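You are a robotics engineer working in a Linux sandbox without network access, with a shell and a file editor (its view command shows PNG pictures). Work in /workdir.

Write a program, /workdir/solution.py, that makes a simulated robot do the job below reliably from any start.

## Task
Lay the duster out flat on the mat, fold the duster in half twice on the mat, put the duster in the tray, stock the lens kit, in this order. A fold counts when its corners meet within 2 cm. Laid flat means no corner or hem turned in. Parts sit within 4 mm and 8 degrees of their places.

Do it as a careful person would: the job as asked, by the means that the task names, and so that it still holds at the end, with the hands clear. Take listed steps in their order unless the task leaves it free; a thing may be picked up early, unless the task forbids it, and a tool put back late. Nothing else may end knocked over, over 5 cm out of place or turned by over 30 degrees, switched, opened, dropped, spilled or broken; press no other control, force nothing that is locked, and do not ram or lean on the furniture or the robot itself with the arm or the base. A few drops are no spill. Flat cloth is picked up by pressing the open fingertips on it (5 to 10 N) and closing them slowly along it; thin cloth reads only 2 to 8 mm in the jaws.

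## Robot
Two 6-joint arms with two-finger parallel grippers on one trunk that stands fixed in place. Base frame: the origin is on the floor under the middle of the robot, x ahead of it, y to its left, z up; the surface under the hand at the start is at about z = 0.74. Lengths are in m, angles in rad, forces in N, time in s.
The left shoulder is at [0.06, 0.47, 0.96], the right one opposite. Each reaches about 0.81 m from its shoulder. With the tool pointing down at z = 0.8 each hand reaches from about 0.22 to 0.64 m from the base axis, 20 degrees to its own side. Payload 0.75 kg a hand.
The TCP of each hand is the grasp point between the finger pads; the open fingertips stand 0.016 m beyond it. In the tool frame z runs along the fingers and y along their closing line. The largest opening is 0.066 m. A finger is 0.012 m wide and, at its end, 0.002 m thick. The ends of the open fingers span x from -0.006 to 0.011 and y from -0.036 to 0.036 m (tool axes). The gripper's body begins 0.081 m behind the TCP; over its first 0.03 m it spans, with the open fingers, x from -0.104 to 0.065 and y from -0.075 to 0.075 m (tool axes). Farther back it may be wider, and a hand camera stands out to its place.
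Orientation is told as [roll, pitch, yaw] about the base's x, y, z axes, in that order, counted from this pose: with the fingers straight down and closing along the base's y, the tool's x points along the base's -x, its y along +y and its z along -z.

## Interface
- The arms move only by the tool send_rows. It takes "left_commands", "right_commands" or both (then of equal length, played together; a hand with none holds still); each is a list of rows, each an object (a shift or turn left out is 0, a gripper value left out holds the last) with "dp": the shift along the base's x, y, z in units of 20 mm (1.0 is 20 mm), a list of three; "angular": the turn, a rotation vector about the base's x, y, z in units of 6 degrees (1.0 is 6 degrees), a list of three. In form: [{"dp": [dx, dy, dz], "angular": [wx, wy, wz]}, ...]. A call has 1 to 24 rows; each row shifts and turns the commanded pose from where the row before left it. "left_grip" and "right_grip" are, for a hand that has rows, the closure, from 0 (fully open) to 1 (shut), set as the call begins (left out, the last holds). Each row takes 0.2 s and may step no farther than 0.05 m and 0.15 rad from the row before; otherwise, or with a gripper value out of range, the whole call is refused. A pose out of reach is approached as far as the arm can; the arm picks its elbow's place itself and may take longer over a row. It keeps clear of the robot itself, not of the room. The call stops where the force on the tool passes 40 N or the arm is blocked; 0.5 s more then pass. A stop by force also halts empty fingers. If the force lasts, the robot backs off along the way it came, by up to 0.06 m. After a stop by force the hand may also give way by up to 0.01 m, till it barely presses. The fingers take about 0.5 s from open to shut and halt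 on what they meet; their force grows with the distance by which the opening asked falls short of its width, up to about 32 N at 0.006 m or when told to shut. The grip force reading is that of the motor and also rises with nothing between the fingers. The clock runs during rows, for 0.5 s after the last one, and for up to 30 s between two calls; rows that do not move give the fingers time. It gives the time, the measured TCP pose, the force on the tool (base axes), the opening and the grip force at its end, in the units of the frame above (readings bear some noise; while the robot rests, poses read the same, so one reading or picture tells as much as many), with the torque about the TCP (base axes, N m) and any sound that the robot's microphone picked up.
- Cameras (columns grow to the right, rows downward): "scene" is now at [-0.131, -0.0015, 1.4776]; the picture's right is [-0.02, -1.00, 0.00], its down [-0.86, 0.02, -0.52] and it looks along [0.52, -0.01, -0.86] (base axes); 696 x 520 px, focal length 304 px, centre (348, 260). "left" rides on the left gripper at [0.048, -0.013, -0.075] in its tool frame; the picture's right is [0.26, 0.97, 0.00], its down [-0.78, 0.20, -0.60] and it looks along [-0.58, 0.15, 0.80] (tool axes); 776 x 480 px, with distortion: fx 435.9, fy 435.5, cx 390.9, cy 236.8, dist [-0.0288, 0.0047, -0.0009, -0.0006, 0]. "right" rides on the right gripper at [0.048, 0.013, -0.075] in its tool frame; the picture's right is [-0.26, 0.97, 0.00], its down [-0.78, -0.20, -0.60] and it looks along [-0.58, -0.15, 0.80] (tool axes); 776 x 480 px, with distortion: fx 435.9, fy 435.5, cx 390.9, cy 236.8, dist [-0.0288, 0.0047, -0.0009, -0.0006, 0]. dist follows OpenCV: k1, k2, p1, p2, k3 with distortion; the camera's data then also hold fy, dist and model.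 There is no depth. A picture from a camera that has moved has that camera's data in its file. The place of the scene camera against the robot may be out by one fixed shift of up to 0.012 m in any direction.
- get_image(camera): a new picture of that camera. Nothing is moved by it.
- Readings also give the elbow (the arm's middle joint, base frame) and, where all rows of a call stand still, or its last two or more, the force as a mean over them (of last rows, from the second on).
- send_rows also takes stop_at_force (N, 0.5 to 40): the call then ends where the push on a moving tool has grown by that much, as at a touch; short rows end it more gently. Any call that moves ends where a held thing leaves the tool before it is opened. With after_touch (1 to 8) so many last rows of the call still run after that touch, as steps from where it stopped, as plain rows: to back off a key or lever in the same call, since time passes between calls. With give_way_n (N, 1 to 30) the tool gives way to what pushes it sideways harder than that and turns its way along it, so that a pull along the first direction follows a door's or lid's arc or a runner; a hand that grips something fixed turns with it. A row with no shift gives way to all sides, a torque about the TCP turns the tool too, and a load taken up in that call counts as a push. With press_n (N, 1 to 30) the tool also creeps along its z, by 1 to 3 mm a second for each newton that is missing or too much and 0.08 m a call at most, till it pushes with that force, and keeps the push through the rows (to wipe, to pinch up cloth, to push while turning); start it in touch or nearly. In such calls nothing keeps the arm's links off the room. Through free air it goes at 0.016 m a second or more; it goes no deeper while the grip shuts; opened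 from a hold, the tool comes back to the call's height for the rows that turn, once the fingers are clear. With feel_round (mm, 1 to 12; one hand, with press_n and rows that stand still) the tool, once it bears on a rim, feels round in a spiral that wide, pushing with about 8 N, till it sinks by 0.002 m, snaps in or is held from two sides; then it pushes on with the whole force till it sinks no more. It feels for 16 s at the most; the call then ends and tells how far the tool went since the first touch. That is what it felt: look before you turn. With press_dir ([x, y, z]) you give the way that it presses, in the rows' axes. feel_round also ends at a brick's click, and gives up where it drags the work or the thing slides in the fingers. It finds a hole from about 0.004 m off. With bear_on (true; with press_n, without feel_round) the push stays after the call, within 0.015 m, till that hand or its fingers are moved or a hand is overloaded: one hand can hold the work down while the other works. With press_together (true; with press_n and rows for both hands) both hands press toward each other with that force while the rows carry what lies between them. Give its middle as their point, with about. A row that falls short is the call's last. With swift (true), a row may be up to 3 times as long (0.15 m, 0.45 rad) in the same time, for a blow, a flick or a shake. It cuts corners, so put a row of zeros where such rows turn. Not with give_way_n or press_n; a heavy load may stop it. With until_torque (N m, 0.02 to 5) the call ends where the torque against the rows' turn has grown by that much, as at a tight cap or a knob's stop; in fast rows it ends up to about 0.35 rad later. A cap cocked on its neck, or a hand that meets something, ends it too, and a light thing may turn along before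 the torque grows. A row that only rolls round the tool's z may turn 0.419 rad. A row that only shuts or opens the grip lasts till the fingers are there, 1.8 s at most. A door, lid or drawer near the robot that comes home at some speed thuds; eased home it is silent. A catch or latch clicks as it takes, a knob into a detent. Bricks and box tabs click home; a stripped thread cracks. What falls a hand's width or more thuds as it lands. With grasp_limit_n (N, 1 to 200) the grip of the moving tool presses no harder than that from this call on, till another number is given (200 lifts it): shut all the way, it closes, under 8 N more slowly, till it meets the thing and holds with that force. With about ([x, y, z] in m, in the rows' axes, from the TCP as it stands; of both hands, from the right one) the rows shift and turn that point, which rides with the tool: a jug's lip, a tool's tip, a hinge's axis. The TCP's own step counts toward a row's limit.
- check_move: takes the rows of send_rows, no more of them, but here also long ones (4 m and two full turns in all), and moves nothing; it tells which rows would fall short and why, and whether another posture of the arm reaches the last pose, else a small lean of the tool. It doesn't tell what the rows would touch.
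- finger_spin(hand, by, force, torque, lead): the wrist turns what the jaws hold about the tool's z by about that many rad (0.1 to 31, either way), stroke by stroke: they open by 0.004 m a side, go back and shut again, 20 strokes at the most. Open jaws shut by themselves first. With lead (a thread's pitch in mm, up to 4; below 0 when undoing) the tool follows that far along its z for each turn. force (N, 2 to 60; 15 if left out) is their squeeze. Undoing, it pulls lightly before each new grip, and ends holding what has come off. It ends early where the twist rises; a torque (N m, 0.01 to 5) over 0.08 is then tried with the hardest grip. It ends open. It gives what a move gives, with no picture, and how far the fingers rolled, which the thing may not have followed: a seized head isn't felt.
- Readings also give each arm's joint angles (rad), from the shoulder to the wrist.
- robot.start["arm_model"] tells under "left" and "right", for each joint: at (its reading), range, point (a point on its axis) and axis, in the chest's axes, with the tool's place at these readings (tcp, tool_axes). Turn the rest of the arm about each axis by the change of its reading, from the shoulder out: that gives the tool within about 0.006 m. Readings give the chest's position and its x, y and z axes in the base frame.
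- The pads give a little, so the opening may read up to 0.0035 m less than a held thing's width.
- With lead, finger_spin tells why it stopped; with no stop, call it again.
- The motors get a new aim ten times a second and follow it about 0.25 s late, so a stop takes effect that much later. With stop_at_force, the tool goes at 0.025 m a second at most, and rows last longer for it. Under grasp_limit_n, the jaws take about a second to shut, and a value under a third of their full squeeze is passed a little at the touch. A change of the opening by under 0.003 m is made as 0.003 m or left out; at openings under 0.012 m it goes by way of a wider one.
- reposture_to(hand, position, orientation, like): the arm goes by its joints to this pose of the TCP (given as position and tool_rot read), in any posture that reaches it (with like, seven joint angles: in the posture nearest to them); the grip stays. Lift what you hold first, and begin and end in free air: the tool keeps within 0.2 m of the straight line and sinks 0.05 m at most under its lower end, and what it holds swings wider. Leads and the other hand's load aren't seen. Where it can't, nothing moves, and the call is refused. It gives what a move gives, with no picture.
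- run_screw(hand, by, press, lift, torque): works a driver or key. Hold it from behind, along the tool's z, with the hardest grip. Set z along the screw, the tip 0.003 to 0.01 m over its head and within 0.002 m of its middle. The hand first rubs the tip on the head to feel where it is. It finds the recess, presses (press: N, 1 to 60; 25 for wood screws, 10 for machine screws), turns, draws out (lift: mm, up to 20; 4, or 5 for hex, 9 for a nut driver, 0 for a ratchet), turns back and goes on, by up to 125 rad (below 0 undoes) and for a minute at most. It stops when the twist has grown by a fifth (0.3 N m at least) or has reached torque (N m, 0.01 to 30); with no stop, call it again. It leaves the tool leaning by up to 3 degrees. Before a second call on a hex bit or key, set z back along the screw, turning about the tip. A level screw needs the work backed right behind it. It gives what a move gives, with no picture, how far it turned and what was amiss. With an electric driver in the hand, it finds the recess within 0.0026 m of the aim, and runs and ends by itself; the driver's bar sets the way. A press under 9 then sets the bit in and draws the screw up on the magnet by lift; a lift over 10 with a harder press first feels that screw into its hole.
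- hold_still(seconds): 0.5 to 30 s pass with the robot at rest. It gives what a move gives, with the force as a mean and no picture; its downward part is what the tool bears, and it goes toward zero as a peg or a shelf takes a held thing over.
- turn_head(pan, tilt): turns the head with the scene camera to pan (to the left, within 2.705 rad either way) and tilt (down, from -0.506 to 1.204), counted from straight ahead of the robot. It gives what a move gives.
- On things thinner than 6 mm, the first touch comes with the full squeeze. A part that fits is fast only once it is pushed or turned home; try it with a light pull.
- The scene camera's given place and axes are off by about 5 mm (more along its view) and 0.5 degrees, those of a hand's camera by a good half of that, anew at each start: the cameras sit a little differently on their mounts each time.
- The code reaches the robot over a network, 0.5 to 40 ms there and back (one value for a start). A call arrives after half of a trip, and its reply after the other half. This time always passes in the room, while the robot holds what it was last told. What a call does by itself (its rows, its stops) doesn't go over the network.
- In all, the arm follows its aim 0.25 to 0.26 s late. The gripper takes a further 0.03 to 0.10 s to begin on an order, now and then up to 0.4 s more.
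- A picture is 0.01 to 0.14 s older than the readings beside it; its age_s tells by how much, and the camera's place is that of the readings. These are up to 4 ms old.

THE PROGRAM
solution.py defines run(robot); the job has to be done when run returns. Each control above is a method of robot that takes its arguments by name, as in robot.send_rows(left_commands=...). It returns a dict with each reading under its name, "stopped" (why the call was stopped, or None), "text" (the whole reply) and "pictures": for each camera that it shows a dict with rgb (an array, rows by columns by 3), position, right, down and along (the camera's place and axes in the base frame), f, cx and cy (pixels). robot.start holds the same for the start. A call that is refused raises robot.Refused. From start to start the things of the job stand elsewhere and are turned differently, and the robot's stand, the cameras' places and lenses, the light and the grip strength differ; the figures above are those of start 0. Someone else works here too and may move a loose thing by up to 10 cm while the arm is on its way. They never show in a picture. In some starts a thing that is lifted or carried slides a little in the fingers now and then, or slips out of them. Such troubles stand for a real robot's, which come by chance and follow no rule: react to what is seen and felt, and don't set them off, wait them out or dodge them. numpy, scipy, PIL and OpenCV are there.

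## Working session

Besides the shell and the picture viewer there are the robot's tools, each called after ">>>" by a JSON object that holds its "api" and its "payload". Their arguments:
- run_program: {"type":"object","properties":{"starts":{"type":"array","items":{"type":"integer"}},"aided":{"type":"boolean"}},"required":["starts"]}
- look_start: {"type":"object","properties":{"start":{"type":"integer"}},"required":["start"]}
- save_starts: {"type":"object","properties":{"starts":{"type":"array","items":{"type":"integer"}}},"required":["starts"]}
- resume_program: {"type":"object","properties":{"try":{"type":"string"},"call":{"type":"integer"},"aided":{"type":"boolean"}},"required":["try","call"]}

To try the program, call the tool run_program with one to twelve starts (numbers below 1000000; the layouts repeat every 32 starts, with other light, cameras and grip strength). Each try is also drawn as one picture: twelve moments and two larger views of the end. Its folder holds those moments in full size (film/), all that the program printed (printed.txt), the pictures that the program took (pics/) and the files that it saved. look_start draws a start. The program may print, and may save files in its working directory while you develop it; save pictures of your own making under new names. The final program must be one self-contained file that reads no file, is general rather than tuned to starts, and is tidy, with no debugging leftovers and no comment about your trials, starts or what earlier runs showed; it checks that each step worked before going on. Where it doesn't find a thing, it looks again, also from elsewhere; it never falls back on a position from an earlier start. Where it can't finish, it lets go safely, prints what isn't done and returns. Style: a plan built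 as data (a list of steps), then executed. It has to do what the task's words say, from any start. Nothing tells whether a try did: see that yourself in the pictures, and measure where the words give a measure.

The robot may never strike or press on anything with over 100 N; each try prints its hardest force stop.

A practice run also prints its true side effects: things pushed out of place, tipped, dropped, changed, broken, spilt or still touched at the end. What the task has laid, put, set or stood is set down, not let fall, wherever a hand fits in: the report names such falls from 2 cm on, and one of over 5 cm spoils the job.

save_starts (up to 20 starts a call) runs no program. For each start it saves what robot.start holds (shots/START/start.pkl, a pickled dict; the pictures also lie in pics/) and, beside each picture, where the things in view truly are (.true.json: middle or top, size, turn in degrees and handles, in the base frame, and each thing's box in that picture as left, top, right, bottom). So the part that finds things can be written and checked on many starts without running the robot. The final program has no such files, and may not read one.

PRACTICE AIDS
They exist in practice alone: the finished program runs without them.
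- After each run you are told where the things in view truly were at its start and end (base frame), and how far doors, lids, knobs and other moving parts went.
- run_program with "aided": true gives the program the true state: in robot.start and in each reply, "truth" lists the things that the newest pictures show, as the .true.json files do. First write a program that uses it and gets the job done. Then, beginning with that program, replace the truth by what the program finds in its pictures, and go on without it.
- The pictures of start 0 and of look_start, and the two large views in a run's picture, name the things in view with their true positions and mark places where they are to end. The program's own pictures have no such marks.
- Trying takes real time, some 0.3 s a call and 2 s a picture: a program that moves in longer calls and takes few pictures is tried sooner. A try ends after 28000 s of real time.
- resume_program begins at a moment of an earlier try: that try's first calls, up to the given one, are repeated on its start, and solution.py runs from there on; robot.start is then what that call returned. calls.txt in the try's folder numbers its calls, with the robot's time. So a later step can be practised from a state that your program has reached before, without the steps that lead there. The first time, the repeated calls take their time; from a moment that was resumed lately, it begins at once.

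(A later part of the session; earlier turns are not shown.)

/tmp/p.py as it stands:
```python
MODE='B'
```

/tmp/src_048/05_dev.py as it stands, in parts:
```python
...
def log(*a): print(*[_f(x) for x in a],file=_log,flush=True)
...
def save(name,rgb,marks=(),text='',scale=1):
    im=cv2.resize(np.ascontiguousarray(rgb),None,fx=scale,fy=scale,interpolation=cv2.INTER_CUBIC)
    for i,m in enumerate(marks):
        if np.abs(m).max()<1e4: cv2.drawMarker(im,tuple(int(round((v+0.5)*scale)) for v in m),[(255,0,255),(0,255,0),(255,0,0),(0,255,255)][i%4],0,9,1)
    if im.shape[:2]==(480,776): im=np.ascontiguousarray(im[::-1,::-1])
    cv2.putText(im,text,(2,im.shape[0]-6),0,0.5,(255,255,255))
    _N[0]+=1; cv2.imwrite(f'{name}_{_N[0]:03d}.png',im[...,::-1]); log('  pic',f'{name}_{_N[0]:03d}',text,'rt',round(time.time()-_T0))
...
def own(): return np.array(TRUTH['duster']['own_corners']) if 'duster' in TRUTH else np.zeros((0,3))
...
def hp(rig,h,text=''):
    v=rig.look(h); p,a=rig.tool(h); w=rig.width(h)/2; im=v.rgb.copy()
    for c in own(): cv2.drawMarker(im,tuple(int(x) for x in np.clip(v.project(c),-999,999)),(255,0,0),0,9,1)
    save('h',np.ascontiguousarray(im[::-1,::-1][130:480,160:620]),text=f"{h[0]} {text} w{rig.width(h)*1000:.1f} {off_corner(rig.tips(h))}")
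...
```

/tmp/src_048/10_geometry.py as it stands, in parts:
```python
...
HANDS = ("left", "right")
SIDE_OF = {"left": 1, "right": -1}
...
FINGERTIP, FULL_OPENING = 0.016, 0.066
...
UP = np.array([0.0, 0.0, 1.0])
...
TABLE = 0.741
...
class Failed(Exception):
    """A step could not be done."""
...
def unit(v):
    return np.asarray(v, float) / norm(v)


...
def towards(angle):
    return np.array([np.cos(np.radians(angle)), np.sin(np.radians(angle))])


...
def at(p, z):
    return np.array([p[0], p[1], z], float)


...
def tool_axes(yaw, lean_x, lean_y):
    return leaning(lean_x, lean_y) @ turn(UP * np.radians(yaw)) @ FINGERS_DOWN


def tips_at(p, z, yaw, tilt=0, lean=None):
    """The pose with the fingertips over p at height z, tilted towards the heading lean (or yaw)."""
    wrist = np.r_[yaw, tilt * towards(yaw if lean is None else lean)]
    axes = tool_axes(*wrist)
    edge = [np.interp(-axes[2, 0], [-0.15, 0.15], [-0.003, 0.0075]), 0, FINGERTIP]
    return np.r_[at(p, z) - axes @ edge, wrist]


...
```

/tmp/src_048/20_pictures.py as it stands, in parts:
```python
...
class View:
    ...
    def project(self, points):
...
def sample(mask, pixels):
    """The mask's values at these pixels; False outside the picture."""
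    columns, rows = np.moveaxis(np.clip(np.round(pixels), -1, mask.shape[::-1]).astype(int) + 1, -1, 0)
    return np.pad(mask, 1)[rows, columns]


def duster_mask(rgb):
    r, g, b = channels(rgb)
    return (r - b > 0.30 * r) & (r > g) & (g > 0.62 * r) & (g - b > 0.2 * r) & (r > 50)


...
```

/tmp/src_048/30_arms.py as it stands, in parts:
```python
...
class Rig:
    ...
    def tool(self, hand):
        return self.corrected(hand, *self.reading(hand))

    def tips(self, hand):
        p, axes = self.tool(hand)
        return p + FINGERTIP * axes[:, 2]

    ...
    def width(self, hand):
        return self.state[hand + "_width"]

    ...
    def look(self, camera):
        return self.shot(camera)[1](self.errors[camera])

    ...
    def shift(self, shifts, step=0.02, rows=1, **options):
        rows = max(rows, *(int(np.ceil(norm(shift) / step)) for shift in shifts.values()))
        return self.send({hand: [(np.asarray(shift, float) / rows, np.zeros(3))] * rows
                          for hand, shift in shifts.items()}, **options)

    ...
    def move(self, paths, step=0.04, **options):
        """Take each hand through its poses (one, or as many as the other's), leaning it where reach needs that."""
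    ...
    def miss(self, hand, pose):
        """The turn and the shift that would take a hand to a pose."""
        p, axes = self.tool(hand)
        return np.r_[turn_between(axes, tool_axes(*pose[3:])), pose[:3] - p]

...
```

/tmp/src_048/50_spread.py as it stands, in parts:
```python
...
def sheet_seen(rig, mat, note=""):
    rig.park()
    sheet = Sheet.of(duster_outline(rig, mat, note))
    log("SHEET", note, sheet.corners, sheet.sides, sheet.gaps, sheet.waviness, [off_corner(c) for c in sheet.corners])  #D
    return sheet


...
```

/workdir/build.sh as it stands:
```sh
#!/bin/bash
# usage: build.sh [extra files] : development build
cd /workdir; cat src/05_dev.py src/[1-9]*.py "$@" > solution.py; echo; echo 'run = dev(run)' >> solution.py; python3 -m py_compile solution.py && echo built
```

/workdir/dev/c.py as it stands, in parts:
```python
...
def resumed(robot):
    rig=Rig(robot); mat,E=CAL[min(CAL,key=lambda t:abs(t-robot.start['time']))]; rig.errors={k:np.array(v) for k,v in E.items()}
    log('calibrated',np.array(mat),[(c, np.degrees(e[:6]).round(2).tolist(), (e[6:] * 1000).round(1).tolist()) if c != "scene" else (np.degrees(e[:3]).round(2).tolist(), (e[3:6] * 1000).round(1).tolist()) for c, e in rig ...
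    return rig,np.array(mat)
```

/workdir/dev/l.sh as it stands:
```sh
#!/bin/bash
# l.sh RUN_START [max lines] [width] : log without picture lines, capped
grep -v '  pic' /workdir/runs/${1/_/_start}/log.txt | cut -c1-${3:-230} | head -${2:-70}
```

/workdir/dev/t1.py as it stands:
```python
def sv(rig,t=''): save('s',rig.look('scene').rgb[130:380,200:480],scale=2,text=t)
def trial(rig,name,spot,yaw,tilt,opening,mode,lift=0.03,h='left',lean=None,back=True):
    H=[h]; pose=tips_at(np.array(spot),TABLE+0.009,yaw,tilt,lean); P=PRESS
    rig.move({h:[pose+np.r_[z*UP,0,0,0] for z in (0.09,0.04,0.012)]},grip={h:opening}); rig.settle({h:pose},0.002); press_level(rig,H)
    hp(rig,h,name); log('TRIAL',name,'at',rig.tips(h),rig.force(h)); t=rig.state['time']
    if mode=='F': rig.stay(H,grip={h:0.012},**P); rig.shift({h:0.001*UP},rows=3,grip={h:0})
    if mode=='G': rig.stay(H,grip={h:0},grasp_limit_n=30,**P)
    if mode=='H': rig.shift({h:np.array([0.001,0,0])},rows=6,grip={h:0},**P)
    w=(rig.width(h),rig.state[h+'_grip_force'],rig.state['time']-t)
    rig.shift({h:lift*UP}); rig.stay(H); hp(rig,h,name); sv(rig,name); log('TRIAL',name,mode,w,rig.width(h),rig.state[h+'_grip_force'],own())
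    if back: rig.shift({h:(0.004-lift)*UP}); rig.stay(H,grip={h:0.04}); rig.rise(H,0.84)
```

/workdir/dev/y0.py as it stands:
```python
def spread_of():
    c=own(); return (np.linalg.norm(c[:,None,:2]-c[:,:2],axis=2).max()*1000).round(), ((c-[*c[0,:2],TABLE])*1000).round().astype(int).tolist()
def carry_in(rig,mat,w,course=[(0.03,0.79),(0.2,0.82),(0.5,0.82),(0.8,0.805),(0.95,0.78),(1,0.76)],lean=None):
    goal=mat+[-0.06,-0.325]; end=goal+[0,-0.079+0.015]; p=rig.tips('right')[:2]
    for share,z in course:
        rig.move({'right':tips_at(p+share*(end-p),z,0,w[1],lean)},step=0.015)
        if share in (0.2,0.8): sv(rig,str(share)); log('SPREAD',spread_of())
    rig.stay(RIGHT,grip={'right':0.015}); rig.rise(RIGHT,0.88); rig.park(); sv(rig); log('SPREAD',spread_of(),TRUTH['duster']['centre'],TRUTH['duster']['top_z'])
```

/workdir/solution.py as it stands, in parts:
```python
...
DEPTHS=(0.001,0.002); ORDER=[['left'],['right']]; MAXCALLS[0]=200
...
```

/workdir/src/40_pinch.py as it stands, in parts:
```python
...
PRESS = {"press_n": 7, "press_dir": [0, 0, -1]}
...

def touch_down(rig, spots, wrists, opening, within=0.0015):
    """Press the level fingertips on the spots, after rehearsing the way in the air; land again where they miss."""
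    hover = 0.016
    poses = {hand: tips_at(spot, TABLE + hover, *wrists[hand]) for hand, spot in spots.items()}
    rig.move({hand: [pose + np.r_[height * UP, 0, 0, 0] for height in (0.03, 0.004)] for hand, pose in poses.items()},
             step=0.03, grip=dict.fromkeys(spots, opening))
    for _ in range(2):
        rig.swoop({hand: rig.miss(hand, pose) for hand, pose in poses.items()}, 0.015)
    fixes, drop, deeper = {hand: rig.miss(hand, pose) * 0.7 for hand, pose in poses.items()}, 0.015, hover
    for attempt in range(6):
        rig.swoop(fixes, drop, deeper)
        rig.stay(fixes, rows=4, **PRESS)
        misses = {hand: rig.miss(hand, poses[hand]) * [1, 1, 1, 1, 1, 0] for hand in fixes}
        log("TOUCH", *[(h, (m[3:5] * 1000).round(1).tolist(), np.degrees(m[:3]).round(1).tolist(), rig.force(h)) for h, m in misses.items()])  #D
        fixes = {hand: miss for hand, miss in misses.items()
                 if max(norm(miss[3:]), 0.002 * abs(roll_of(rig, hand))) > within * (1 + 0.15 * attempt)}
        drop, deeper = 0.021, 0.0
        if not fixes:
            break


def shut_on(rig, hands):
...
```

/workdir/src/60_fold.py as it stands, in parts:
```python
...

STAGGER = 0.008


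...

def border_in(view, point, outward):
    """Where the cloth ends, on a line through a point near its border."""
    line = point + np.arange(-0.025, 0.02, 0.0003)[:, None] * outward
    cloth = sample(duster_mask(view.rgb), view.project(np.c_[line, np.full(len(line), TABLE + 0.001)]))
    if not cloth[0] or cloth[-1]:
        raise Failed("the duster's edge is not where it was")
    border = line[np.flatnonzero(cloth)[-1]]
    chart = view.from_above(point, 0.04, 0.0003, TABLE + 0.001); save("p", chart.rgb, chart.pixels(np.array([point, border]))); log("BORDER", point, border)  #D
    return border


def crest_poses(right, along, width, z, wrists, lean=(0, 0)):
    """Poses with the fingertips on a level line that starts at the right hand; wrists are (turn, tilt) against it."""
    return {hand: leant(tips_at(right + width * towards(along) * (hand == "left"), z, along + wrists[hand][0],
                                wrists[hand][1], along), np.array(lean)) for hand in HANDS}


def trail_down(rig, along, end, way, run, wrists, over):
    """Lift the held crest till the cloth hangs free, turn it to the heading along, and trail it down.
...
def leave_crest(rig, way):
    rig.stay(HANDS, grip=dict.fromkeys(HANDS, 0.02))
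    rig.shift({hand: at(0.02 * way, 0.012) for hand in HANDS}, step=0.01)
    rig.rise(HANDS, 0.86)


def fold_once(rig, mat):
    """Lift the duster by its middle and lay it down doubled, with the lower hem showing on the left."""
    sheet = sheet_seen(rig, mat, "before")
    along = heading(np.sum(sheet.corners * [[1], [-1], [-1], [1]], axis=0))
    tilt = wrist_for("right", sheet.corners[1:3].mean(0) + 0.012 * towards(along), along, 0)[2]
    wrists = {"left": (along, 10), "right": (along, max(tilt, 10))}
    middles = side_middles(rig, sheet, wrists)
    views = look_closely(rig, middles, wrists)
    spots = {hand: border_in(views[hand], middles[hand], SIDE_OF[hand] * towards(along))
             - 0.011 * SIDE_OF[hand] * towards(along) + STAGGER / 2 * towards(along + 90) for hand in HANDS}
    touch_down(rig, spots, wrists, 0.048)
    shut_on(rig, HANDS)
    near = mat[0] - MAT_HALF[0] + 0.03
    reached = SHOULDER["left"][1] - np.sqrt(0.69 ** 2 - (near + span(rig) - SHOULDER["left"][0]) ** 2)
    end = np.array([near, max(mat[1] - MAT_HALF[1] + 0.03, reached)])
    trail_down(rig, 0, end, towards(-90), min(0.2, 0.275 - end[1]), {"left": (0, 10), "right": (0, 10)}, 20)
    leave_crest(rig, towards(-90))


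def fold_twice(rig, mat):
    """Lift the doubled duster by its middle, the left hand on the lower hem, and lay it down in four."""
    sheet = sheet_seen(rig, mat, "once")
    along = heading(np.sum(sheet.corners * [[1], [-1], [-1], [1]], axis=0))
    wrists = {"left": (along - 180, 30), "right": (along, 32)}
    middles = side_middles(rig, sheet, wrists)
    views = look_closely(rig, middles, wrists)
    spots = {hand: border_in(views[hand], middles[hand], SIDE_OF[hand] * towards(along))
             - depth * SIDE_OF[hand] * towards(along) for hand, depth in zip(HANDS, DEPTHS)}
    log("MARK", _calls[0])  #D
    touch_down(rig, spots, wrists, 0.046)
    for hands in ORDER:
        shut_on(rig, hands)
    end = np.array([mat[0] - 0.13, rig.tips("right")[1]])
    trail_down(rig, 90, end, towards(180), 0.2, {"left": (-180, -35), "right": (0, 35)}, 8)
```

```bash
cd /workdir && dev/l.sh 050_1 200 220 | grep -v '^  >' | head -60 | tail -n +4; python3 dev/m.py 050_1 6 270 p,h,v,s 6 30
```

```text
CORNER [0.588, 0.307] [0.589, 0.305] [-5.1, 1.4]
CORNER [0.264, -0.004] [0.272, -0.002] [-1.7, 1.1]
CORNER [0.271, 0.316] [0.275, 0.309] [-3.3, -4.4]
CORNER [0.58, -0.006] [0.59, 0.002] [-1.4, 5.8]
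BORDER [0.432, 0.307] [0.432, 0.31]
BORDER [0.431, -0.0] [0.431, -0.002]
TOUCH ['left', [2.1, -1.4], [-0.1, -0.3, 0.1], [-4.5, 0.0, 8.2]] ['right', [0.5, -0.1], [0.1, 0.1, 0.0], [-4.2, -6.6, 8.5]]
TOUCH ['left', [1.9, -1.3], [-0.1, -0.3, -0.2], [-6.4, 2.2, 7.2]]
TOUCH ['left', [-0.2, 0.3], [-0.2, 0.1, 0.3], [-6.6, 1.7, 8.8]]
SHUT left [0.431, 0.306, 0.746] [[0.567, -0.007, 0.741], [0.291, -0.004, 0.741], [0.29, 0.313, 0.741], [0.576, 0.309, 0.743]]
SHUT right [0.426, 0.021, 0.746] [[0.567, -0.007, 0.741], [0.291, -0.004, 0.741], [0.29, 0.313, 0.741], [0.576, 0.309, 0.743]]
HUNG [[0.287, 0.228, 0.767], [0.291, 0.249, 0.768], [0.6, 0.214, 0.762], [0.601, 0.213, 0.761]] 0.2865 0.2873
DOWN [[0.286, 0.159, 0.744], [0.289, 0.161, 0.746], [0.602, 0.165, 0.743], [0.601, 0.167, 0.742]] 0.2914
MARK 39
TOP once A=0.0500 [[[0.286, 0.159, 0.744], [0.289, 0.16, 0.746], [0.602, 0.165, 0.743], [0.601, 0.167, 0.742]], 0.51, 0.753]
SHEET once [[0.605, 0.167], [0.606, 0.012], [0.284, 0.006], [0.283, 0.162]] [0.156, 0.322, 0.156, 0.322] [0.006, 0.0, 0.01, 0.005] 0.0072 [[2, 4], [2, 153], [0, 153], [0, 5]]
CORNER [0.605, 0.167] [0.6, 0.167] [-0.9, -0.3]
CORNER [0.284, 0.006] [0.287, 0.023] [1.1, -136.1]
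CORNER [0.283, 0.162] [0.286, 0.155] [0.3, -4.2]
CORNER [0.606, 0.012] [0.604, 0.022] [2.3, -143.2]
BORDER [0.443, 0.161] [0.443, 0.166]
BORDER [0.446, 0.022] [0.446, 0.025]
MARK 56
TOUCH ['left', [-0.7, 0.5], [0.5, 0.1, -0.1], [-4.6, 2.4, 7.4]] ['right', [-0.3, -3.5], [-0.9, 0.3, -0.1], [-1.6, -3.7, 8.0]]
TOUCH ['right', [-0.6, 0.7], [0.2, -0.1, 0.3], [-2.1, -2.9, 8.0]]
SHUT left [0.447, 0.158, 0.749] [[0.286, 0.158, 0.745], [0.312, 0.174, 0.742], [0.587, 0.176, 0.745], [0.601, 0.167, 0.743]]
SHUT right [0.446, 0.036, 0.749] [[0.285, 0.151, 0.744], [0.311, 0.166, 0.742], [0.586, 0.169, 0.745], [0.602, 0.161, 0.743]]
HUNG [[0.428, 0.106, 0.745], [0.509, 0.162, 0.765], [0.531, 0.163, 0.765], [0.515, 0.111, 0.741]] 0.1139 0.1236
DOWN [[0.426, 0.107, 0.741], [0.473, 0.151, 0.741], [0.47, 0.156, 0.741], [0.507, 0.092, 0.743]] 0.1112
MARK 72
TOP twice A=0.0273 [[[0.426, 0.107, 0.741], [0.473, 0.152, 0.741], [0.47, 0.156, 0.741], [0.507, 0.092, 0.742]], 0.28, 0.773]
SHEET twice [[0.516, 0.152], [0.471, -0.021], [0.313, 0.029], [0.313, 0.17]] [0.18, 0.165, 0.141, 0.204] [0.043, 0.002, 0.012, 0.007] 0.0284 [[1, 43], [3, 119], [0, 137], [0, 129]]
SPREAD [82.0, [[0, 0, 0], [47, 45, 0], [44, 49, 0], [81, -15, 1]]]
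(1620, 1051)
```

View /workdir/pics/a.png

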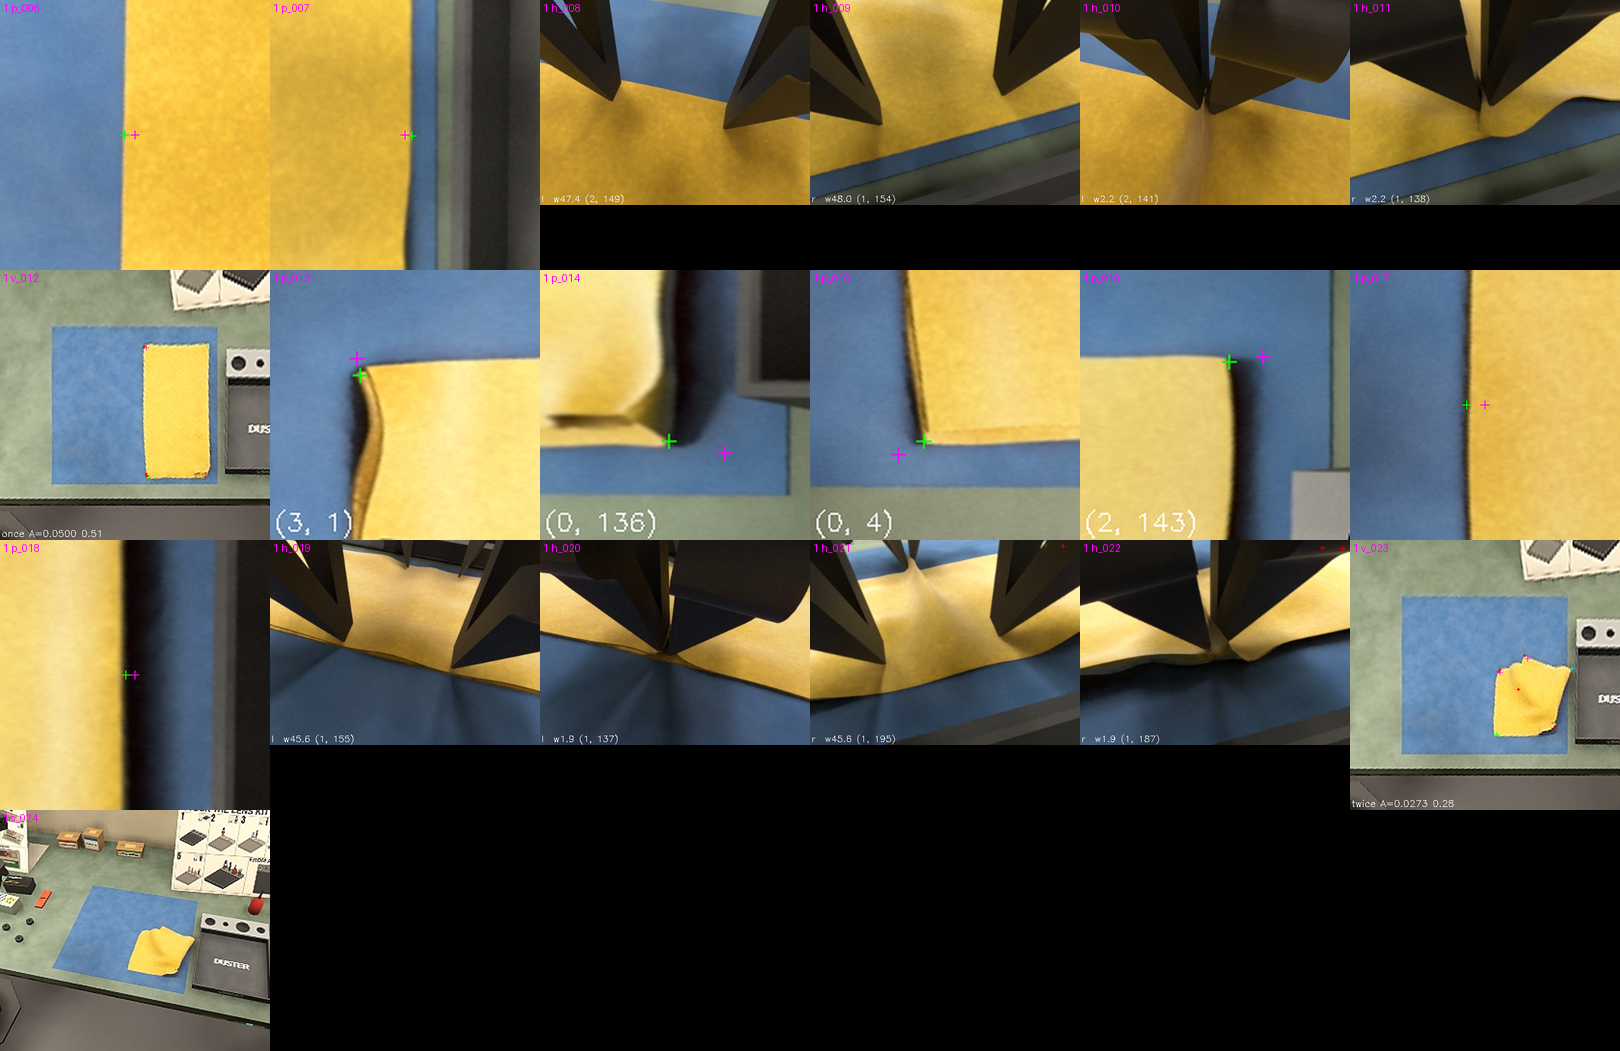

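```bash
cd /workdir && cat > dev/y6.py <<'EOF'
def run(robot):
    rig,mat=resumed(robot); fold_once(rig,mat); log('RESULT',STAGGER,own(),TRUTH['duster']['top_z'])
EOF
echo "STAGGER=0.016" > /tmp/p.py; ./build.sh dev/c.py dev/t1.py dev/y0.py /tmp/p.py dev/y6.py
```

```text
built
```

>>> {"api": "resume_program", "payload": {"try": "024_start1", "call": 134, "aided": true}}

```text
start 1: the program ran to its end; ended at 234 s after 36 calls; force stops 0; side effects: none; picture: runs/051_start1/film.png
truly, at the start (base frame, m): duster middle [0.448, 0.166, 0.763], its own corners [[0.369, 0.222, 0.741], [0.459, 0.182, 0.742], [0.532, 0.06, 0.741], [0.54, 0.192, 0.742]], 20% lying open; mat top [0.463, 0.189, 0.741], turned -90.0 degrees; tray top [0.403, -0.136, 0.744], turned -90.0 degrees; lens spray bottle middle [0.439, -0.324, 0.788], turned 95.0 degrees; lens brush middle [0.584, -0.278, 0.79], turned -62.0 degrees; air blower middle [0.647, -0.208, 0.79], turned 89.0 degrees; swab tube middle [0.651, -0.292, 0.78], turned 47.0 degrees; tray middle [0.435, -0.136, 0.752], turned -90.0 degrees
truly, at the end (base frame, m): duster middle [0.522, 0.105, 0.749], its own corners [[0.575, 0.009, 0.744], [0.347, 0.148, 0.741], [0.646, 0.138, 0.742], [0.656, 0.169, 0.744]], 45% lying open; mat top [0.463, 0.189, 0.741], turned -90.0 degrees; lens spray bottle middle [0.439, -0.324, 0.788], turned 95.0 degrees; lens brush middle [0.584, -0.278, 0.79], turned -62.0 degrees; air blower middle [0.647, -0.208, 0.79], turned 89.0 degrees; swab tube middle [0.651, -0.292, 0.78], turned 47.0 degrees; tray middle [0.435, -0.138, 0.752], turned -91.0 degrees; leaflet middle [0.804, -0.106, 0.873], turned -84.0 degrees; lens wipe carton middle [0.883,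 0.299, 0.757], turned -87.0 degrees
```

```bash
cd /workdir && echo "STAGGER=-0.010" > /tmp/p.py; ./build.sh dev/c.py dev/t1.py dev/y0.py /tmp/p.py dev/y6.py
```

```text
built
```

>>> {"api": "resume_program", "payload": {"try": "024_start1", "call": 134, "aided": true}}

```text
start 1: the program ran to its end; ended at 238 s after 35 calls; force stops 0; side effects: none; picture: runs/052_start1/film.png
truly, at the start (base frame, m): duster middle [0.448, 0.166, 0.763], its own corners [[0.369, 0.222, 0.741], [0.459, 0.182, 0.742], [0.532, 0.06, 0.741], [0.54, 0.192, 0.742]], 20% lying open; mat top [0.463, 0.189, 0.741], turned -90.0 degrees; tray top [0.403, -0.136, 0.744], turned -90.0 degrees; lens spray bottle middle [0.439, -0.324, 0.788], turned 95.0 degrees; lens brush middle [0.584, -0.278, 0.79], turned -62.0 degrees; air blower middle [0.647, -0.208, 0.79], turned 89.0 degrees; swab tube middle [0.651, -0.292, 0.78], turned 47.0 degrees; tray middle [0.435, -0.136, 0.752], turned -90.0 degrees
truly, at the end (base frame, m): duster middle [0.446, 0.091, 0.743], its own corners [[0.286, 0.162, 0.747], [0.292, 0.165, 0.747], [0.604, 0.162, 0.742], [0.602, 0.164, 0.742]], 51% lying open; mat top [0.463, 0.189, 0.741], turned -90.0 degrees; lens spray bottle middle [0.439, -0.324, 0.788], turned 95.0 degrees; lens brush middle [0.584, -0.278, 0.79], turned -62.0 degrees; air blower middle [0.647, -0.208, 0.79], turned 89.0 degrees; swab tube middle [0.651, -0.292, 0.78], turned 47.0 degrees; tray middle [0.435, -0.138, 0.752], turned -91.0 degrees; leaflet middle [0.804, -0.106, 0.873], turned -84.0 degrees; lens wipe carton middle [0.883, 0.299, 0.757], turned -87.0 degrees
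```

```bash
cd /workdir && grep -h 'TOUCH\|SHUT\|HUNG\|RESULT' runs/051_start1/log.txt runs/052_start1/log.txt | cut -c1-200
```

```text
TOUCH ['left', [0.9, -0.6], [-0.4, 0.2, 0.1], [-3.9, 0.5, 7.6]] ['right', [-1.9, -2.3], [-0.4, 0.7, -0.2], [-3.4, -5.8, 10.3]]
TOUCH ['right', [1.0, 0.1], [0.2, -0.4, 0.3], [-5.6, -7.0, 7.6]]
SHUT left [0.425, 0.307, 0.745] [[0.586, -0.006, 0.741], [0.278, 0.003, 0.741], [0.301, 0.318, 0.741], [0.579, 0.309, 0.742]]
SHUT right [0.422, 0.021, 0.746] [[0.586, -0.006, 0.741], [0.278, 0.003, 0.741], [0.301, 0.318, 0.741], [0.579, 0.309, 0.742]]
HUNG [[0.582, 0.011, 0.743], [0.28, 0.019, 0.741], [0.315, 0.333, 0.741], [0.563, 0.325, 0.741]] 0.3004 0.288
RESULT 0.016 [[0.575, 0.009, 0.744], [0.347, 0.148, 0.741], [0.646, 0.138, 0.742], [0.656, 0.169, 0.744]] 0.782
TOUCH ['left', [0.6, -0.2], [-0.3, 0.1, -0.0], [-5.4, 1.3, 8.5]] ['right', [-0.4, 0.4], [0.3, 0.0, -0.1], [-4.6, -7.3, 9.9]]
SHUT left [0.439, 0.306, 0.745] [[0.577, -0.009, 0.741], [0.294, -0.001, 0.741], [0.299, 0.315, 0.741], [0.584, 0.307, 0.741]]
SHUT right [0.435, 0.02, 0.746] [[0.577, -0.009, 0.741], [0.294, -0.001, 0.741], [0.299, 0.315, 0.741], [0.584, 0.307, 0.741]]
HUNG [[0.291, 0.229, 0.765], [0.288, 0.243, 0.772], [0.602, 0.218, 0.764], [0.603, 0.217, 0.765]] 0.2864 0.2876
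RESULT -0.01 [[0.286, 0.162, 0.747], [0.292, 0.165, 0.747], [0.604, 0.162, 0.742], [0.602, 0.164, 0.742]] 0.752
```

```bash
cd /workdir && dev/l.sh 051_1 200 200 | sed -n 20,42p; python3 dev/m.py 051_1,052_1 4 400 h
```

```text
  > 18 205.9 l [0.427, 0.301, 0.783] [88, 1, 9] F[0.1, -0.5, 1.0] w0.0477/0.0 r [0.423, 0.012, 0.791] [88, 1, 12] F[-2.7, -3.2, 0.7] w0.048/0.1  
  > 19 207.9 l [0.423, 0.304, 0.773] [89, 0, 10] F[-0.5, 0.5, 0.6] w0.0477/0.0 r [0.425, 0.013, 0.774] [88, 0, 12] F[-1.8, -3.6, 0.6] w0.048/0.2  
  > 20 209.8 l [0.423, 0.304, 0.774] [89, 0, 10] F[-0.9, 0.5, 1.1] w0.0477/0.0 r [0.423, 0.013, 0.773] [89, 0, 12] F[-2.9, -4.8, 0.9] w0.048/0.2  
  > 21 212.3 l [0.423, 0.304, 0.761] [89, 0, 10] F[-3.8, 0.5, 8.1] w0.0477/0.1 r [0.424, 0.015, 0.762] [89, 1, 12] F[-1.2, -3.2, 1.7] w0.048/0.3  
  > 22 213.6 l [0.423, 0.304, 0.761] [89, 0, 10] F[-3.9, 0.5, 7.6] w0.0477/0.2 r [0.425, 0.016, 0.762] [89, 1, 12] F[-3.4, -5.8, 10.3] w0.0484/1.4  
TOUCH ['left', [0.9, -0.6], [-0.4, 0.2, 0.1], [-3.9, 0.5, 7.6]] ['right', [-1.9, -2.3], [-0.4, 0.7, -0.2], [-3.4, -5.8, 10.3]]
  > 23 215.7 r [0.422, 0.013, 0.761] [88, 0, 12] F[-4.8, -7.3, 9.7] w0.0477/0.0  
  > 24 217.0 r [0.422, 0.013, 0.761] [88, 0, 12] F[-5.6, -7.0, 7.6] w0.0477/0.1  
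TOUCH ['right', [1.0, 0.1], [0.2, -0.4, 0.3], [-5.6, -7.0, 7.6]]
  > 27 219.0 l [0.425, 0.304, 0.761] [89, 1, 10] F[-2.0, 0.8, 10.2] w0.0019/19.6 r [0.421, 0.017, 0.762] [89, 0, 13] F[-0.7, 0.1, 5.4] w0.0/25.7  
SHUT left [0.425, 0.307, 0.745] [[0.586, -0.006, 0.741], [0.278, 0.003, 0.741], [0.301, 0.318, 0.741], [0.579, 0.309, 0.742]]
SHUT right [0.422, 0.021, 0.746] [[0.586, -0.006, 0.741], [0.278, 0.003, 0.741], [0.301, 0.318, 0.741], [0.579, 0.309, 0.742]]
  > 30 220.4 l [0.418, 0.312, 0.818] [89, -1, 11] F[-0.5, 0.6, -1.4] w0.0019/19.7 r [0.42, 0.012, 0.808] [89, -1, 9] F[1.8, 0.1, -1.7] w0.0/25.6 stopped in row 4 (right hand): the held thing left the 
HUNG [[0.582, 0.011, 0.743], [0.28, 0.019, 0.741], [0.315, 0.333, 0.741], [0.563, 0.325, 0.741]] 0.3004 0.288
  > 31 226.0 l [0.592, 0.156, 0.857] [0, 15, 3] F[-3.7, 3.7, 0.2] w0.0019/19.8 r [0.303, 0.152, 0.864] [0, 17, 20] F[-1.7, -2.0, 0.9] w0.0/25.9  
  > 32 229.1 l [0.595, 0.032, 0.766] [0, 40, -6] F[1.1, -1.3, 3.8] w0.0019/20.1 r [0.303, 0.017, 0.764] [0, 10, 17] F[0.5, 3.2, -2.3] w0.0/25.6  
  > 33 231.2 l [0.587, 0.031, 0.765] [0, 41, -6] F[-3.6, 5.0, 3.3] w0.0019/18.9 r [0.305, 0.02, 0.769] [0, 10, 20] F[1.0, 2.3, -2.0] w0.0/25.5  
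DOWN [[0.573, 0.009, 0.745], [0.347, 0.148, 0.741], [0.646, 0.138, 0.742], [0.655, 0.171, 0.744]] 0.2893
  > 34 232.1 l [0.584, 0.027, 0.765] [0, 40, -6] F[-1.0, 2.2, 2.9] w0.0201/0.3 r [0.305, 0.019, 0.769] [0, 10, 20] F[2.2, 4.0, -2.2] w0.0201/0.0  
  > 35 233.2 l [0.579, 0.009, 0.77] [0, 40, -6] F[-3.9, 4.9, 0.7] w0.0198/0.0 r [0.305, 0.001, 0.783] [0, 10, 20] F[1.5, 3.4, -1.9] w0.0201/0.1  SHORT pproached as far as the arm can: row 3 (row 3: jo
  > 36 234.5 l [0.577, 0.009, 0.837] [-1, 38, -5] F[0.1, -0.5, -2.5] w0.0198/0.1 r [0.305, -0.0, 0.855] [0, 10, 20] F[-0.3, 1.0, -1.9] w0.0201/0.1  
RESULT 0.016 [[0.575, 0.009, 0.744], [0.347, 0.148, 0.741], [0.646, 0.138, 0.742], [0.656, 0.169, 0.744]] 0.782
(1600, 608)
```

View /workdir/pics/a.png

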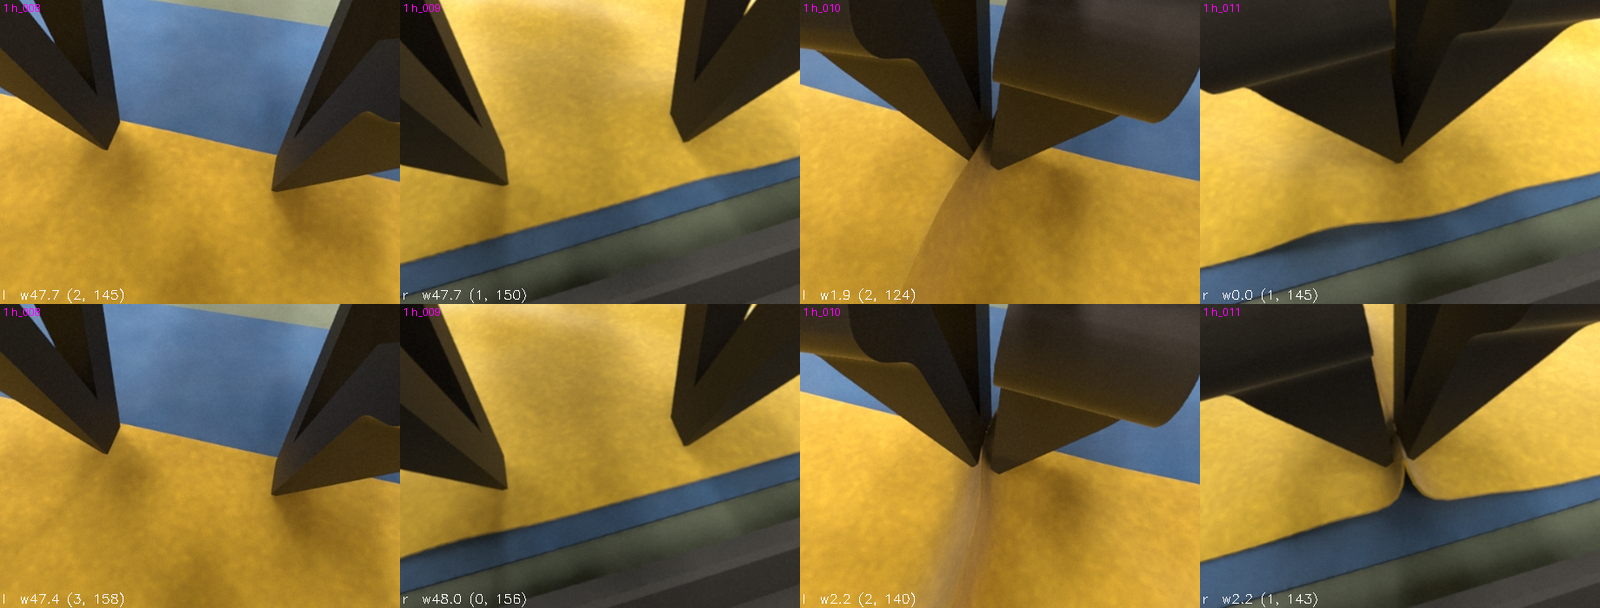

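```bash
cd /workdir && python3 - <<'EOF'
p='src/60_fold.py'; s=open(p).read()
s=s.replace("STAGGER = 0.008\n","FOLD_OPENING = 0.056\n").replace(" + STAGGER / 2 * towards(along + 90)","").replace("touch_down(rig, spots, wrists, 0.048)","touch_down(rig, spots, wrists, FOLD_OPENING, 0.003)")
a=s.index('    log("MARK"')
s=s[:a]+'''    log("MARK", _calls[0], spots, along)  #D
    take_both_layers(rig, spots, wrists, towards(along))
    end = np.array([mat[0] - 0.13, rig.tips("right")[1]])
    trail_down(rig, 90, end, towards(180), 0.2, {"left": (-180, -35), "right": (0, 35)}, 8)


def slide(rig, hand, shift):
    """Slide the pressed fingertips along the table, and go on pressing."""
    goal = rig.tips(hand)[:2] + shift
    for _ in range(4):
        way = goal - rig.tips(hand)[:2]
        if way @ unit(shift) < 0.002:
            break
        rig.shift({hand: at(way, 0)}, step=0.005, bear_on=True, **PRESS)
    log("SLID", (rig.tips(hand)[:2] - goal + shift) * 1000, own())  #D


def take_both_layers(rig, spots, wrists, across):
    rig.move({"left": tips_at(spots["left"] + 0.01 * across, TABLE + 0.05, *wrists["left"])})
    touch_down(rig, {"right": spots["right"] + INSIDE * across}, wrists, FULL_OPENING, 0.006)
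    slide(rig, "right", -BARE * across)
    touch_down(rig, {"left": spots["left"]}, wrists, FOLD_OPENING)
    shut_on(rig, ["left"])
    if BACK: slide(rig, "right", BARE * across)
    rig.shift({"right": 0.035 * UP})
    hp(rig, "left", "free"); log("FREE", own())  #D
    touch_down(rig, {"right": spots["right"]}, wrists, FOLD_OPENING, 0.002)
    shut_on(rig, ["right"])
'''
open(p,'w').write(s)
EOF
python3 dev/cal.py 024_1:134 050_1:173 > /tmp/c.py && cp /tmp/c.py dev/c.py; sed -n 170,178p runs/050_start1/calls.txt
cat > dev/y5.py <<'EOF'
MAXCALLS[0]=200
def run(robot):
    rig,mat=resumed(robot); fold_twice(rig,mat); log('MARK',_calls[0]); leave_crest(rig,towards(180)); sheet_seen(rig,mat,'twice'); sv(rig); log('SPREAD',spread_of())
EOF
echo "DEPTHS=(0.002,0.000); INSIDE=0.05; BARE=0.016; BACK=0" > /tmp/p.py; ./build.sh dev/c.py dev/t1.py dev/y0.py /tmp/p.py dev/y5.py
```

```text
170 240.9 s send_rows
171 241.8 s send_rows
172 242.9 s send_rows
173 244.0 s send_rows
174 248.4 s send_rows
175 248.4 s get_image
176 249.1 s send_rows
177 252.7 s send_rows
178 253.4 s send_rows

built
```

>>> {"api": "resume_program", "payload": {"try": "050_start1", "call": 173, "aided": true}}

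```text
start 1: the program ran to its end; ended at 319 s after 56 calls; force stops 0; side effects: none; picture: runs/053_start1/film.png
truly, at the start (base frame, m): duster middle [0.448, 0.166, 0.763], its own corners [[0.369, 0.222, 0.741], [0.459, 0.182, 0.742], [0.532, 0.06, 0.741], [0.54, 0.192, 0.742]], 20% lying open; mat top [0.463, 0.189, 0.741], turned -90.0 degrees; tray top [0.403, -0.136, 0.744], turned -90.0 degrees; lens spray bottle middle [0.439, -0.324, 0.788], turned 95.0 degrees; lens brush middle [0.584, -0.278, 0.79], turned -62.0 degrees; air blower middle [0.647, -0.208, 0.79], turned 89.0 degrees; swab tube middle [0.651, -0.292, 0.78], turned 47.0 degrees; tray middle [0.435, -0.136, 0.752], turned -90.0 degrees
truly, at the end (base frame, m): duster middle [0.396, 0.086, 0.746], its own corners [[0.468, 0.157, 0.741], [0.465, 0.141, 0.741], [0.473, 0.155, 0.746], [0.472, 0.171, 0.747]], 26% lying open; mat top [0.463, 0.189, 0.741], turned -90.0 degrees; tray top [0.403, -0.138, 0.744], turned -91.0 degrees; lens spray bottle middle [0.439, -0.324, 0.788], turned 95.0 degrees; lens brush middle [0.584, -0.278, 0.79], turned -62.0 degrees; air blower middle [0.647, -0.208, 0.79], turned 89.0 degrees; swab tube middle [0.651, -0.292, 0.78], turned 47.0 degrees; thumb nut middle [0.348, 0.534, 0.747], turned -90.0 degrees; thumb nut middle [0.423, 0.534, 0.747], turned -90.0 degrees; thumb nut middle [0.383, 0.599, 0.747], turned -90.0 degrees; screw terminal middle [0.323, 0.684, 0.756], turned -90.0 degrees; screw terminal middle [0.323, 0.716, 0.756], turned -90.0 degrees; supply module middle [0.473, 0.644, 0.761], turned -95.0 degrees; clamp bar middle [0.538, 0.539, 0.744], turned 0.0 degrees; tray middle [0.435, -0.138, 0.752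], turned -91.0 degrees
```

```bash
cd /workdir && dev/l.sh 053_1 200 200 | grep -v '^  >' | tail -n +8; python3 dev/m.py 053_1 4 400 h,v,s 2 30
```

```text
BORDER [0.444, 0.161] [0.443, 0.166]
BORDER [0.446, 0.023] [0.446, 0.025]
MARK 17 {'left': [0.444, 0.164], 'right': [0.446, 0.025]} 90.4295
TOUCH ['right', [-0.6, -2.3], [-0.5, 0.2, 0.1], [-3.6, -5.4, 8.4]]
SLID [-2.271, -16.715] [[0.286, 0.159, 0.745], [0.29, 0.151, 0.746], [0.594, 0.163, 0.745], [0.601, 0.167, 0.743]]
TOUCH ['left', [-0.9, 0.5], [0.5, 0.4, -0.3], [-5.2, 3.5, 8.5]]
SHUT left [0.448, 0.155, 0.749] [[0.31, 0.174, 0.744], [0.309, 0.164, 0.745], [0.586, 0.167, 0.745], [0.59, 0.172, 0.743]]
FREE [[0.31, 0.173, 0.744], [0.309, 0.164, 0.745], [0.586, 0.167, 0.745], [0.59, 0.172, 0.743]]
TOUCH ['right', [-1.6, -2.9], [-1.1, 0.5, 0.0], [-2.3, -3.6, 8.0]]
TOUCH ['right', [0.7, -1.3], [0.0, -0.0, -0.1], [-2.6, -4.4, 8.7]]
SHUT right [0.444, 0.037, 0.749] [[0.31, 0.159, 0.744], [0.312, 0.137, 0.744], [0.586, 0.15, 0.743], [0.59, 0.168, 0.747]]
HUNG [[0.505, 0.158, 0.764], [0.51, 0.141, 0.767], [0.555, 0.153, 0.767], [0.555, 0.172, 0.768]] 0.1139 0.1205
DOWN [[0.468, 0.157, 0.741], [0.465, 0.141, 0.741], [0.473, 0.155, 0.746], [0.472, 0.171, 0.747]] 0.1106
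MARK 50
TOP twice A=0.0248 [[[0.468, 0.157, 0.741], [0.465, 0.141, 0.741], [0.473, 0.155, 0.746], [0.472, 0.171, 0.747]], 0.26, 0.768]
SHEET twice [[0.469, 0.171], [0.498, -0.003], [0.324, 0.017], [0.318, 0.163]] [0.176, 0.175, 0.147, 0.151] [0.001, 0.029, 0.002, 0.005] 0.0216 [[3, 3], [1, 148], [1, 188], [1, 148]]
SPREAD [31.0, [[0, 0, 0], [-3, -16, 0], [5, -2, 5], [4, 14, 6]]]
(1600, 704)
```

View /workdir/pics/a.png

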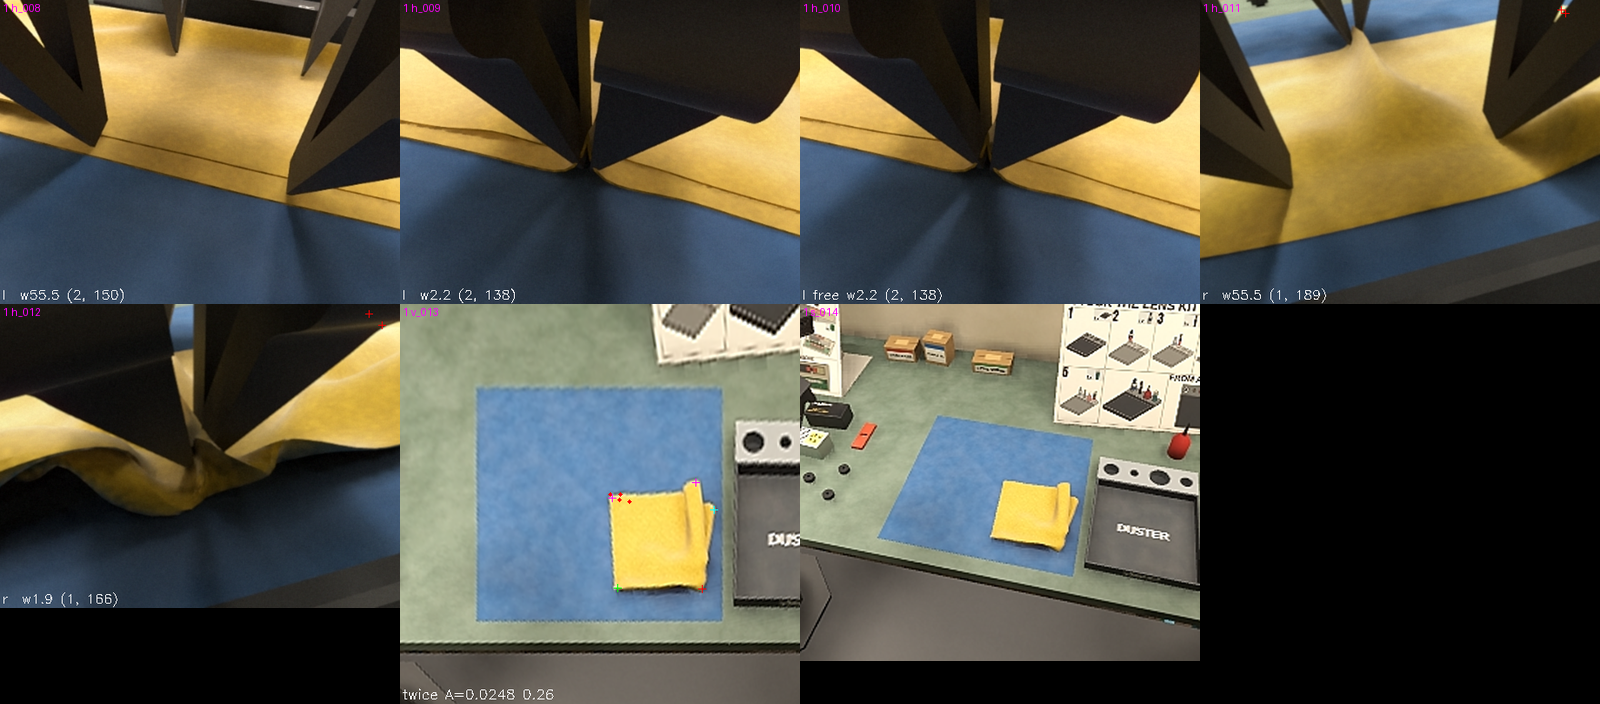

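```bash
cd /workdir && python3 - <<'EOF'
p='src/10_geometry.py'; s=open(p).read()
s=s.replace('''def tips_at(p, z, yaw, tilt=0, lean=None):''','''def lowest_edge(axes):
    """Where the fingertips first meet the table, from the TCP."""
    return axes @ [np.interp(-axes[2, 0], [-0.15, 0.15], [-0.003, 0.0075]), 0, FINGERTIP]


def tips_at(p, z, yaw, tilt=0, lean=None):''').replace('''    axes = tool_axes(*wrist)
    edge = [np.interp(-axes[2, 0], [-0.15, 0.15], [-0.003, 0.0075]), 0, FINGERTIP]
    return np.r_[at(p, z) - axes @ edge, wrist]''','''    return np.r_[at(p, z) - lowest_edge(tool_axes(*wrist)), wrist]''')
open(p,'w').write(s)
p='src/40_pinch.py'; s=open(p).read()
s=s.replace('''def touch_down(rig, spots, wrists, opening, within=0.0015):
    """Press the level fingertips on the spots, after rehearsing the way in the air; land again where they miss."""''','''def touch_down(rig, spots, wrists, opening, within, aim=None):
    """Press the level fingertips on the spots, after rehearsing the way in the air; land again where they miss.

    After each landing, aim may tell a better spot for the hand.
    """''').replace('''        misses = {hand: rig.miss(hand, poses[hand]) * [1''','''        if aim:
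            poses = {hand: tips_at(aim(hand), TABLE + hover, *wrists[hand]) for hand in fixes}
        misses = {hand: rig.miss(hand, poses[hand]) * [1''')
open(p,'w').write(s)
p='src/60_fold.py'; s=open(p).read()
a=s.index('def border_in'); b=s.index('def crest_poses')
s=s[:a]+'''def border_in(view, point, outward, z=TABLE + 0.001):
    """Where the cloth ends, on a line through a point near its border."""
    line = point + np.arange(-0.025, 0.02, 0.0003)[:, None] * outward
    cloth = sample(duster_mask(view.rgb), view.project(np.c_[line, np.full(len(line), z)]))
    if not cloth.any() or cloth[-1]:
        raise Failed("the duster's edge is not where it was")
    return line[np.flatnonzero(cloth)[-1]]


def land_on_border(rig, hand, point, outward, wrist, depth):
    """Press the fingertips down that far inside the cloth's border, as it lies when they hold it flat."""
    def aim(_):
        p, axes = rig.tool(hand)
        view, z = rig.look(hand), (p + lowest_edge(axes))[2]
        borders = [border_in(view, point + side * axes[:2, 1], outward, z) for side in (-0.02, 0.02)]
        c = p + lowest_edge(axes); save("h", view.rgb[::-1, ::-1][130:480, 160:620], [np.array([775 - 160, 479 - 130]) - view.project(q) for q in [c + axes[:, 1] * rig.width(hand) / 2, c - axes[:, 1] * rig.width(hand) / 2] + [at(q, z) for q in borders]], f"{[round((q - c[:2]) @ outward * 1000, 1) for q in borders]}"); log("AIM", hand, z, [round((q - c[:2]) @ outward * 1000, 1) for q in borders])  #D
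        return np.mean(borders, axis=0) - depth * outward

    touch_down(rig, {hand: point - depth * outward}, {hand: wrist}, FOLD_OPENING, 0.0015, aim)


'''+s[b:]
s=s.replace('''    spots = {hand: border_in(views[hand], middles[hand], SIDE_OF[hand] * towards(along))
             - depth * SIDE_OF[hand] * towards(along) for hand, depth in zip(HANDS, DEPTHS)}''','''    spots = {hand: border_in(views[hand], middles[hand], SIDE_OF[hand] * towards(along)) for hand in HANDS}''')
s=s.replace('''touch_down(rig, {"left": spots["left"]}, wrists, FOLD_OPENING)''','''land_on_border(rig, "left", spots["left"], across, wrists["left"], DEPTHS[0])''').replace('''touch_down(rig, {"right": spots["right"]}, wrists, FOLD_OPENING, 0.002)''','''land_on_border(rig, "right", spots["right"] - 0.004 * across, -across, wrists["right"], DEPTHS[1])''')
open(p,'w').write(s)
EOF
echo "DEPTHS=(0.003,0.002); INSIDE=0.05; BARE=0.015; BACK=0" > /tmp/p.py; ./build.sh dev/c.py dev/t1.py dev/y0.py /tmp/p.py dev/y5.py
```

```text
built
```

>>> {"api": "resume_program", "payload": {"try": "050_start1", "call": 173, "aided": true}}

```text
start 1: the program ran to its end; ended at 330 s after 70 calls; force stops 0; side effects: none; picture: runs/054_start1/film.png
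truly, at the start (base frame, m): duster middle [0.448, 0.166, 0.763], its own corners [[0.369, 0.222, 0.741], [0.459, 0.182, 0.742], [0.532, 0.06, 0.741], [0.54, 0.192, 0.742]], 20% lying open; mat top [0.463, 0.189, 0.741], turned -90.0 degrees; tray top [0.403, -0.136, 0.744], turned -90.0 degrees; lens spray bottle middle [0.439, -0.324, 0.788], turned 95.0 degrees; lens brush middle [0.584, -0.278, 0.79], turned -62.0 degrees; air blower middle [0.647, -0.208, 0.79], turned 89.0 degrees; swab tube middle [0.651, -0.292, 0.78], turned 47.0 degrees; tray middle [0.435, -0.136, 0.752], turned -90.0 degrees
truly, at the end (base frame, m): duster middle [0.417, 0.039, 0.756], its own corners [[0.408, 0.06, 0.742], [0.447, 0.085, 0.742], [0.454, 0.062, 0.774], [0.523, 0.064, 0.746]], 21% lying open; mat top [0.463, 0.189, 0.741], turned -90.0 degrees; tray top [0.403, -0.138, 0.744], turned -91.0 degrees; lens spray bottle middle [0.439, -0.324, 0.788], turned 95.0 degrees; lens brush middle [0.584, -0.278, 0.79], turned -62.0 degrees; air blower middle [0.647, -0.208, 0.79], turned 89.0 degrees; swab tube middle [0.651, -0.292, 0.78], turned 47.0 degrees; thumb nut middle [0.348, 0.534, 0.747], turned -90.0 degrees; thumb nut middle [0.423, 0.534, 0.747], turned -90.0 degrees; thumb nut middle [0.383, 0.599, 0.747], turned -90.0 degrees; screw terminal middle [0.323, 0.684, 0.756], turned -90.0 degrees; screw terminal middle [0.323, 0.716, 0.756], turned -90.0 degrees; supply module middle [0.473, 0.644, 0.761], turned -95.0 degrees; clamp bar middle [0.538, 0.539, 0.744], turned 0.0 degrees; tray middle [0.435, -0.138, 0.752], turned -91.0 degrees
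```

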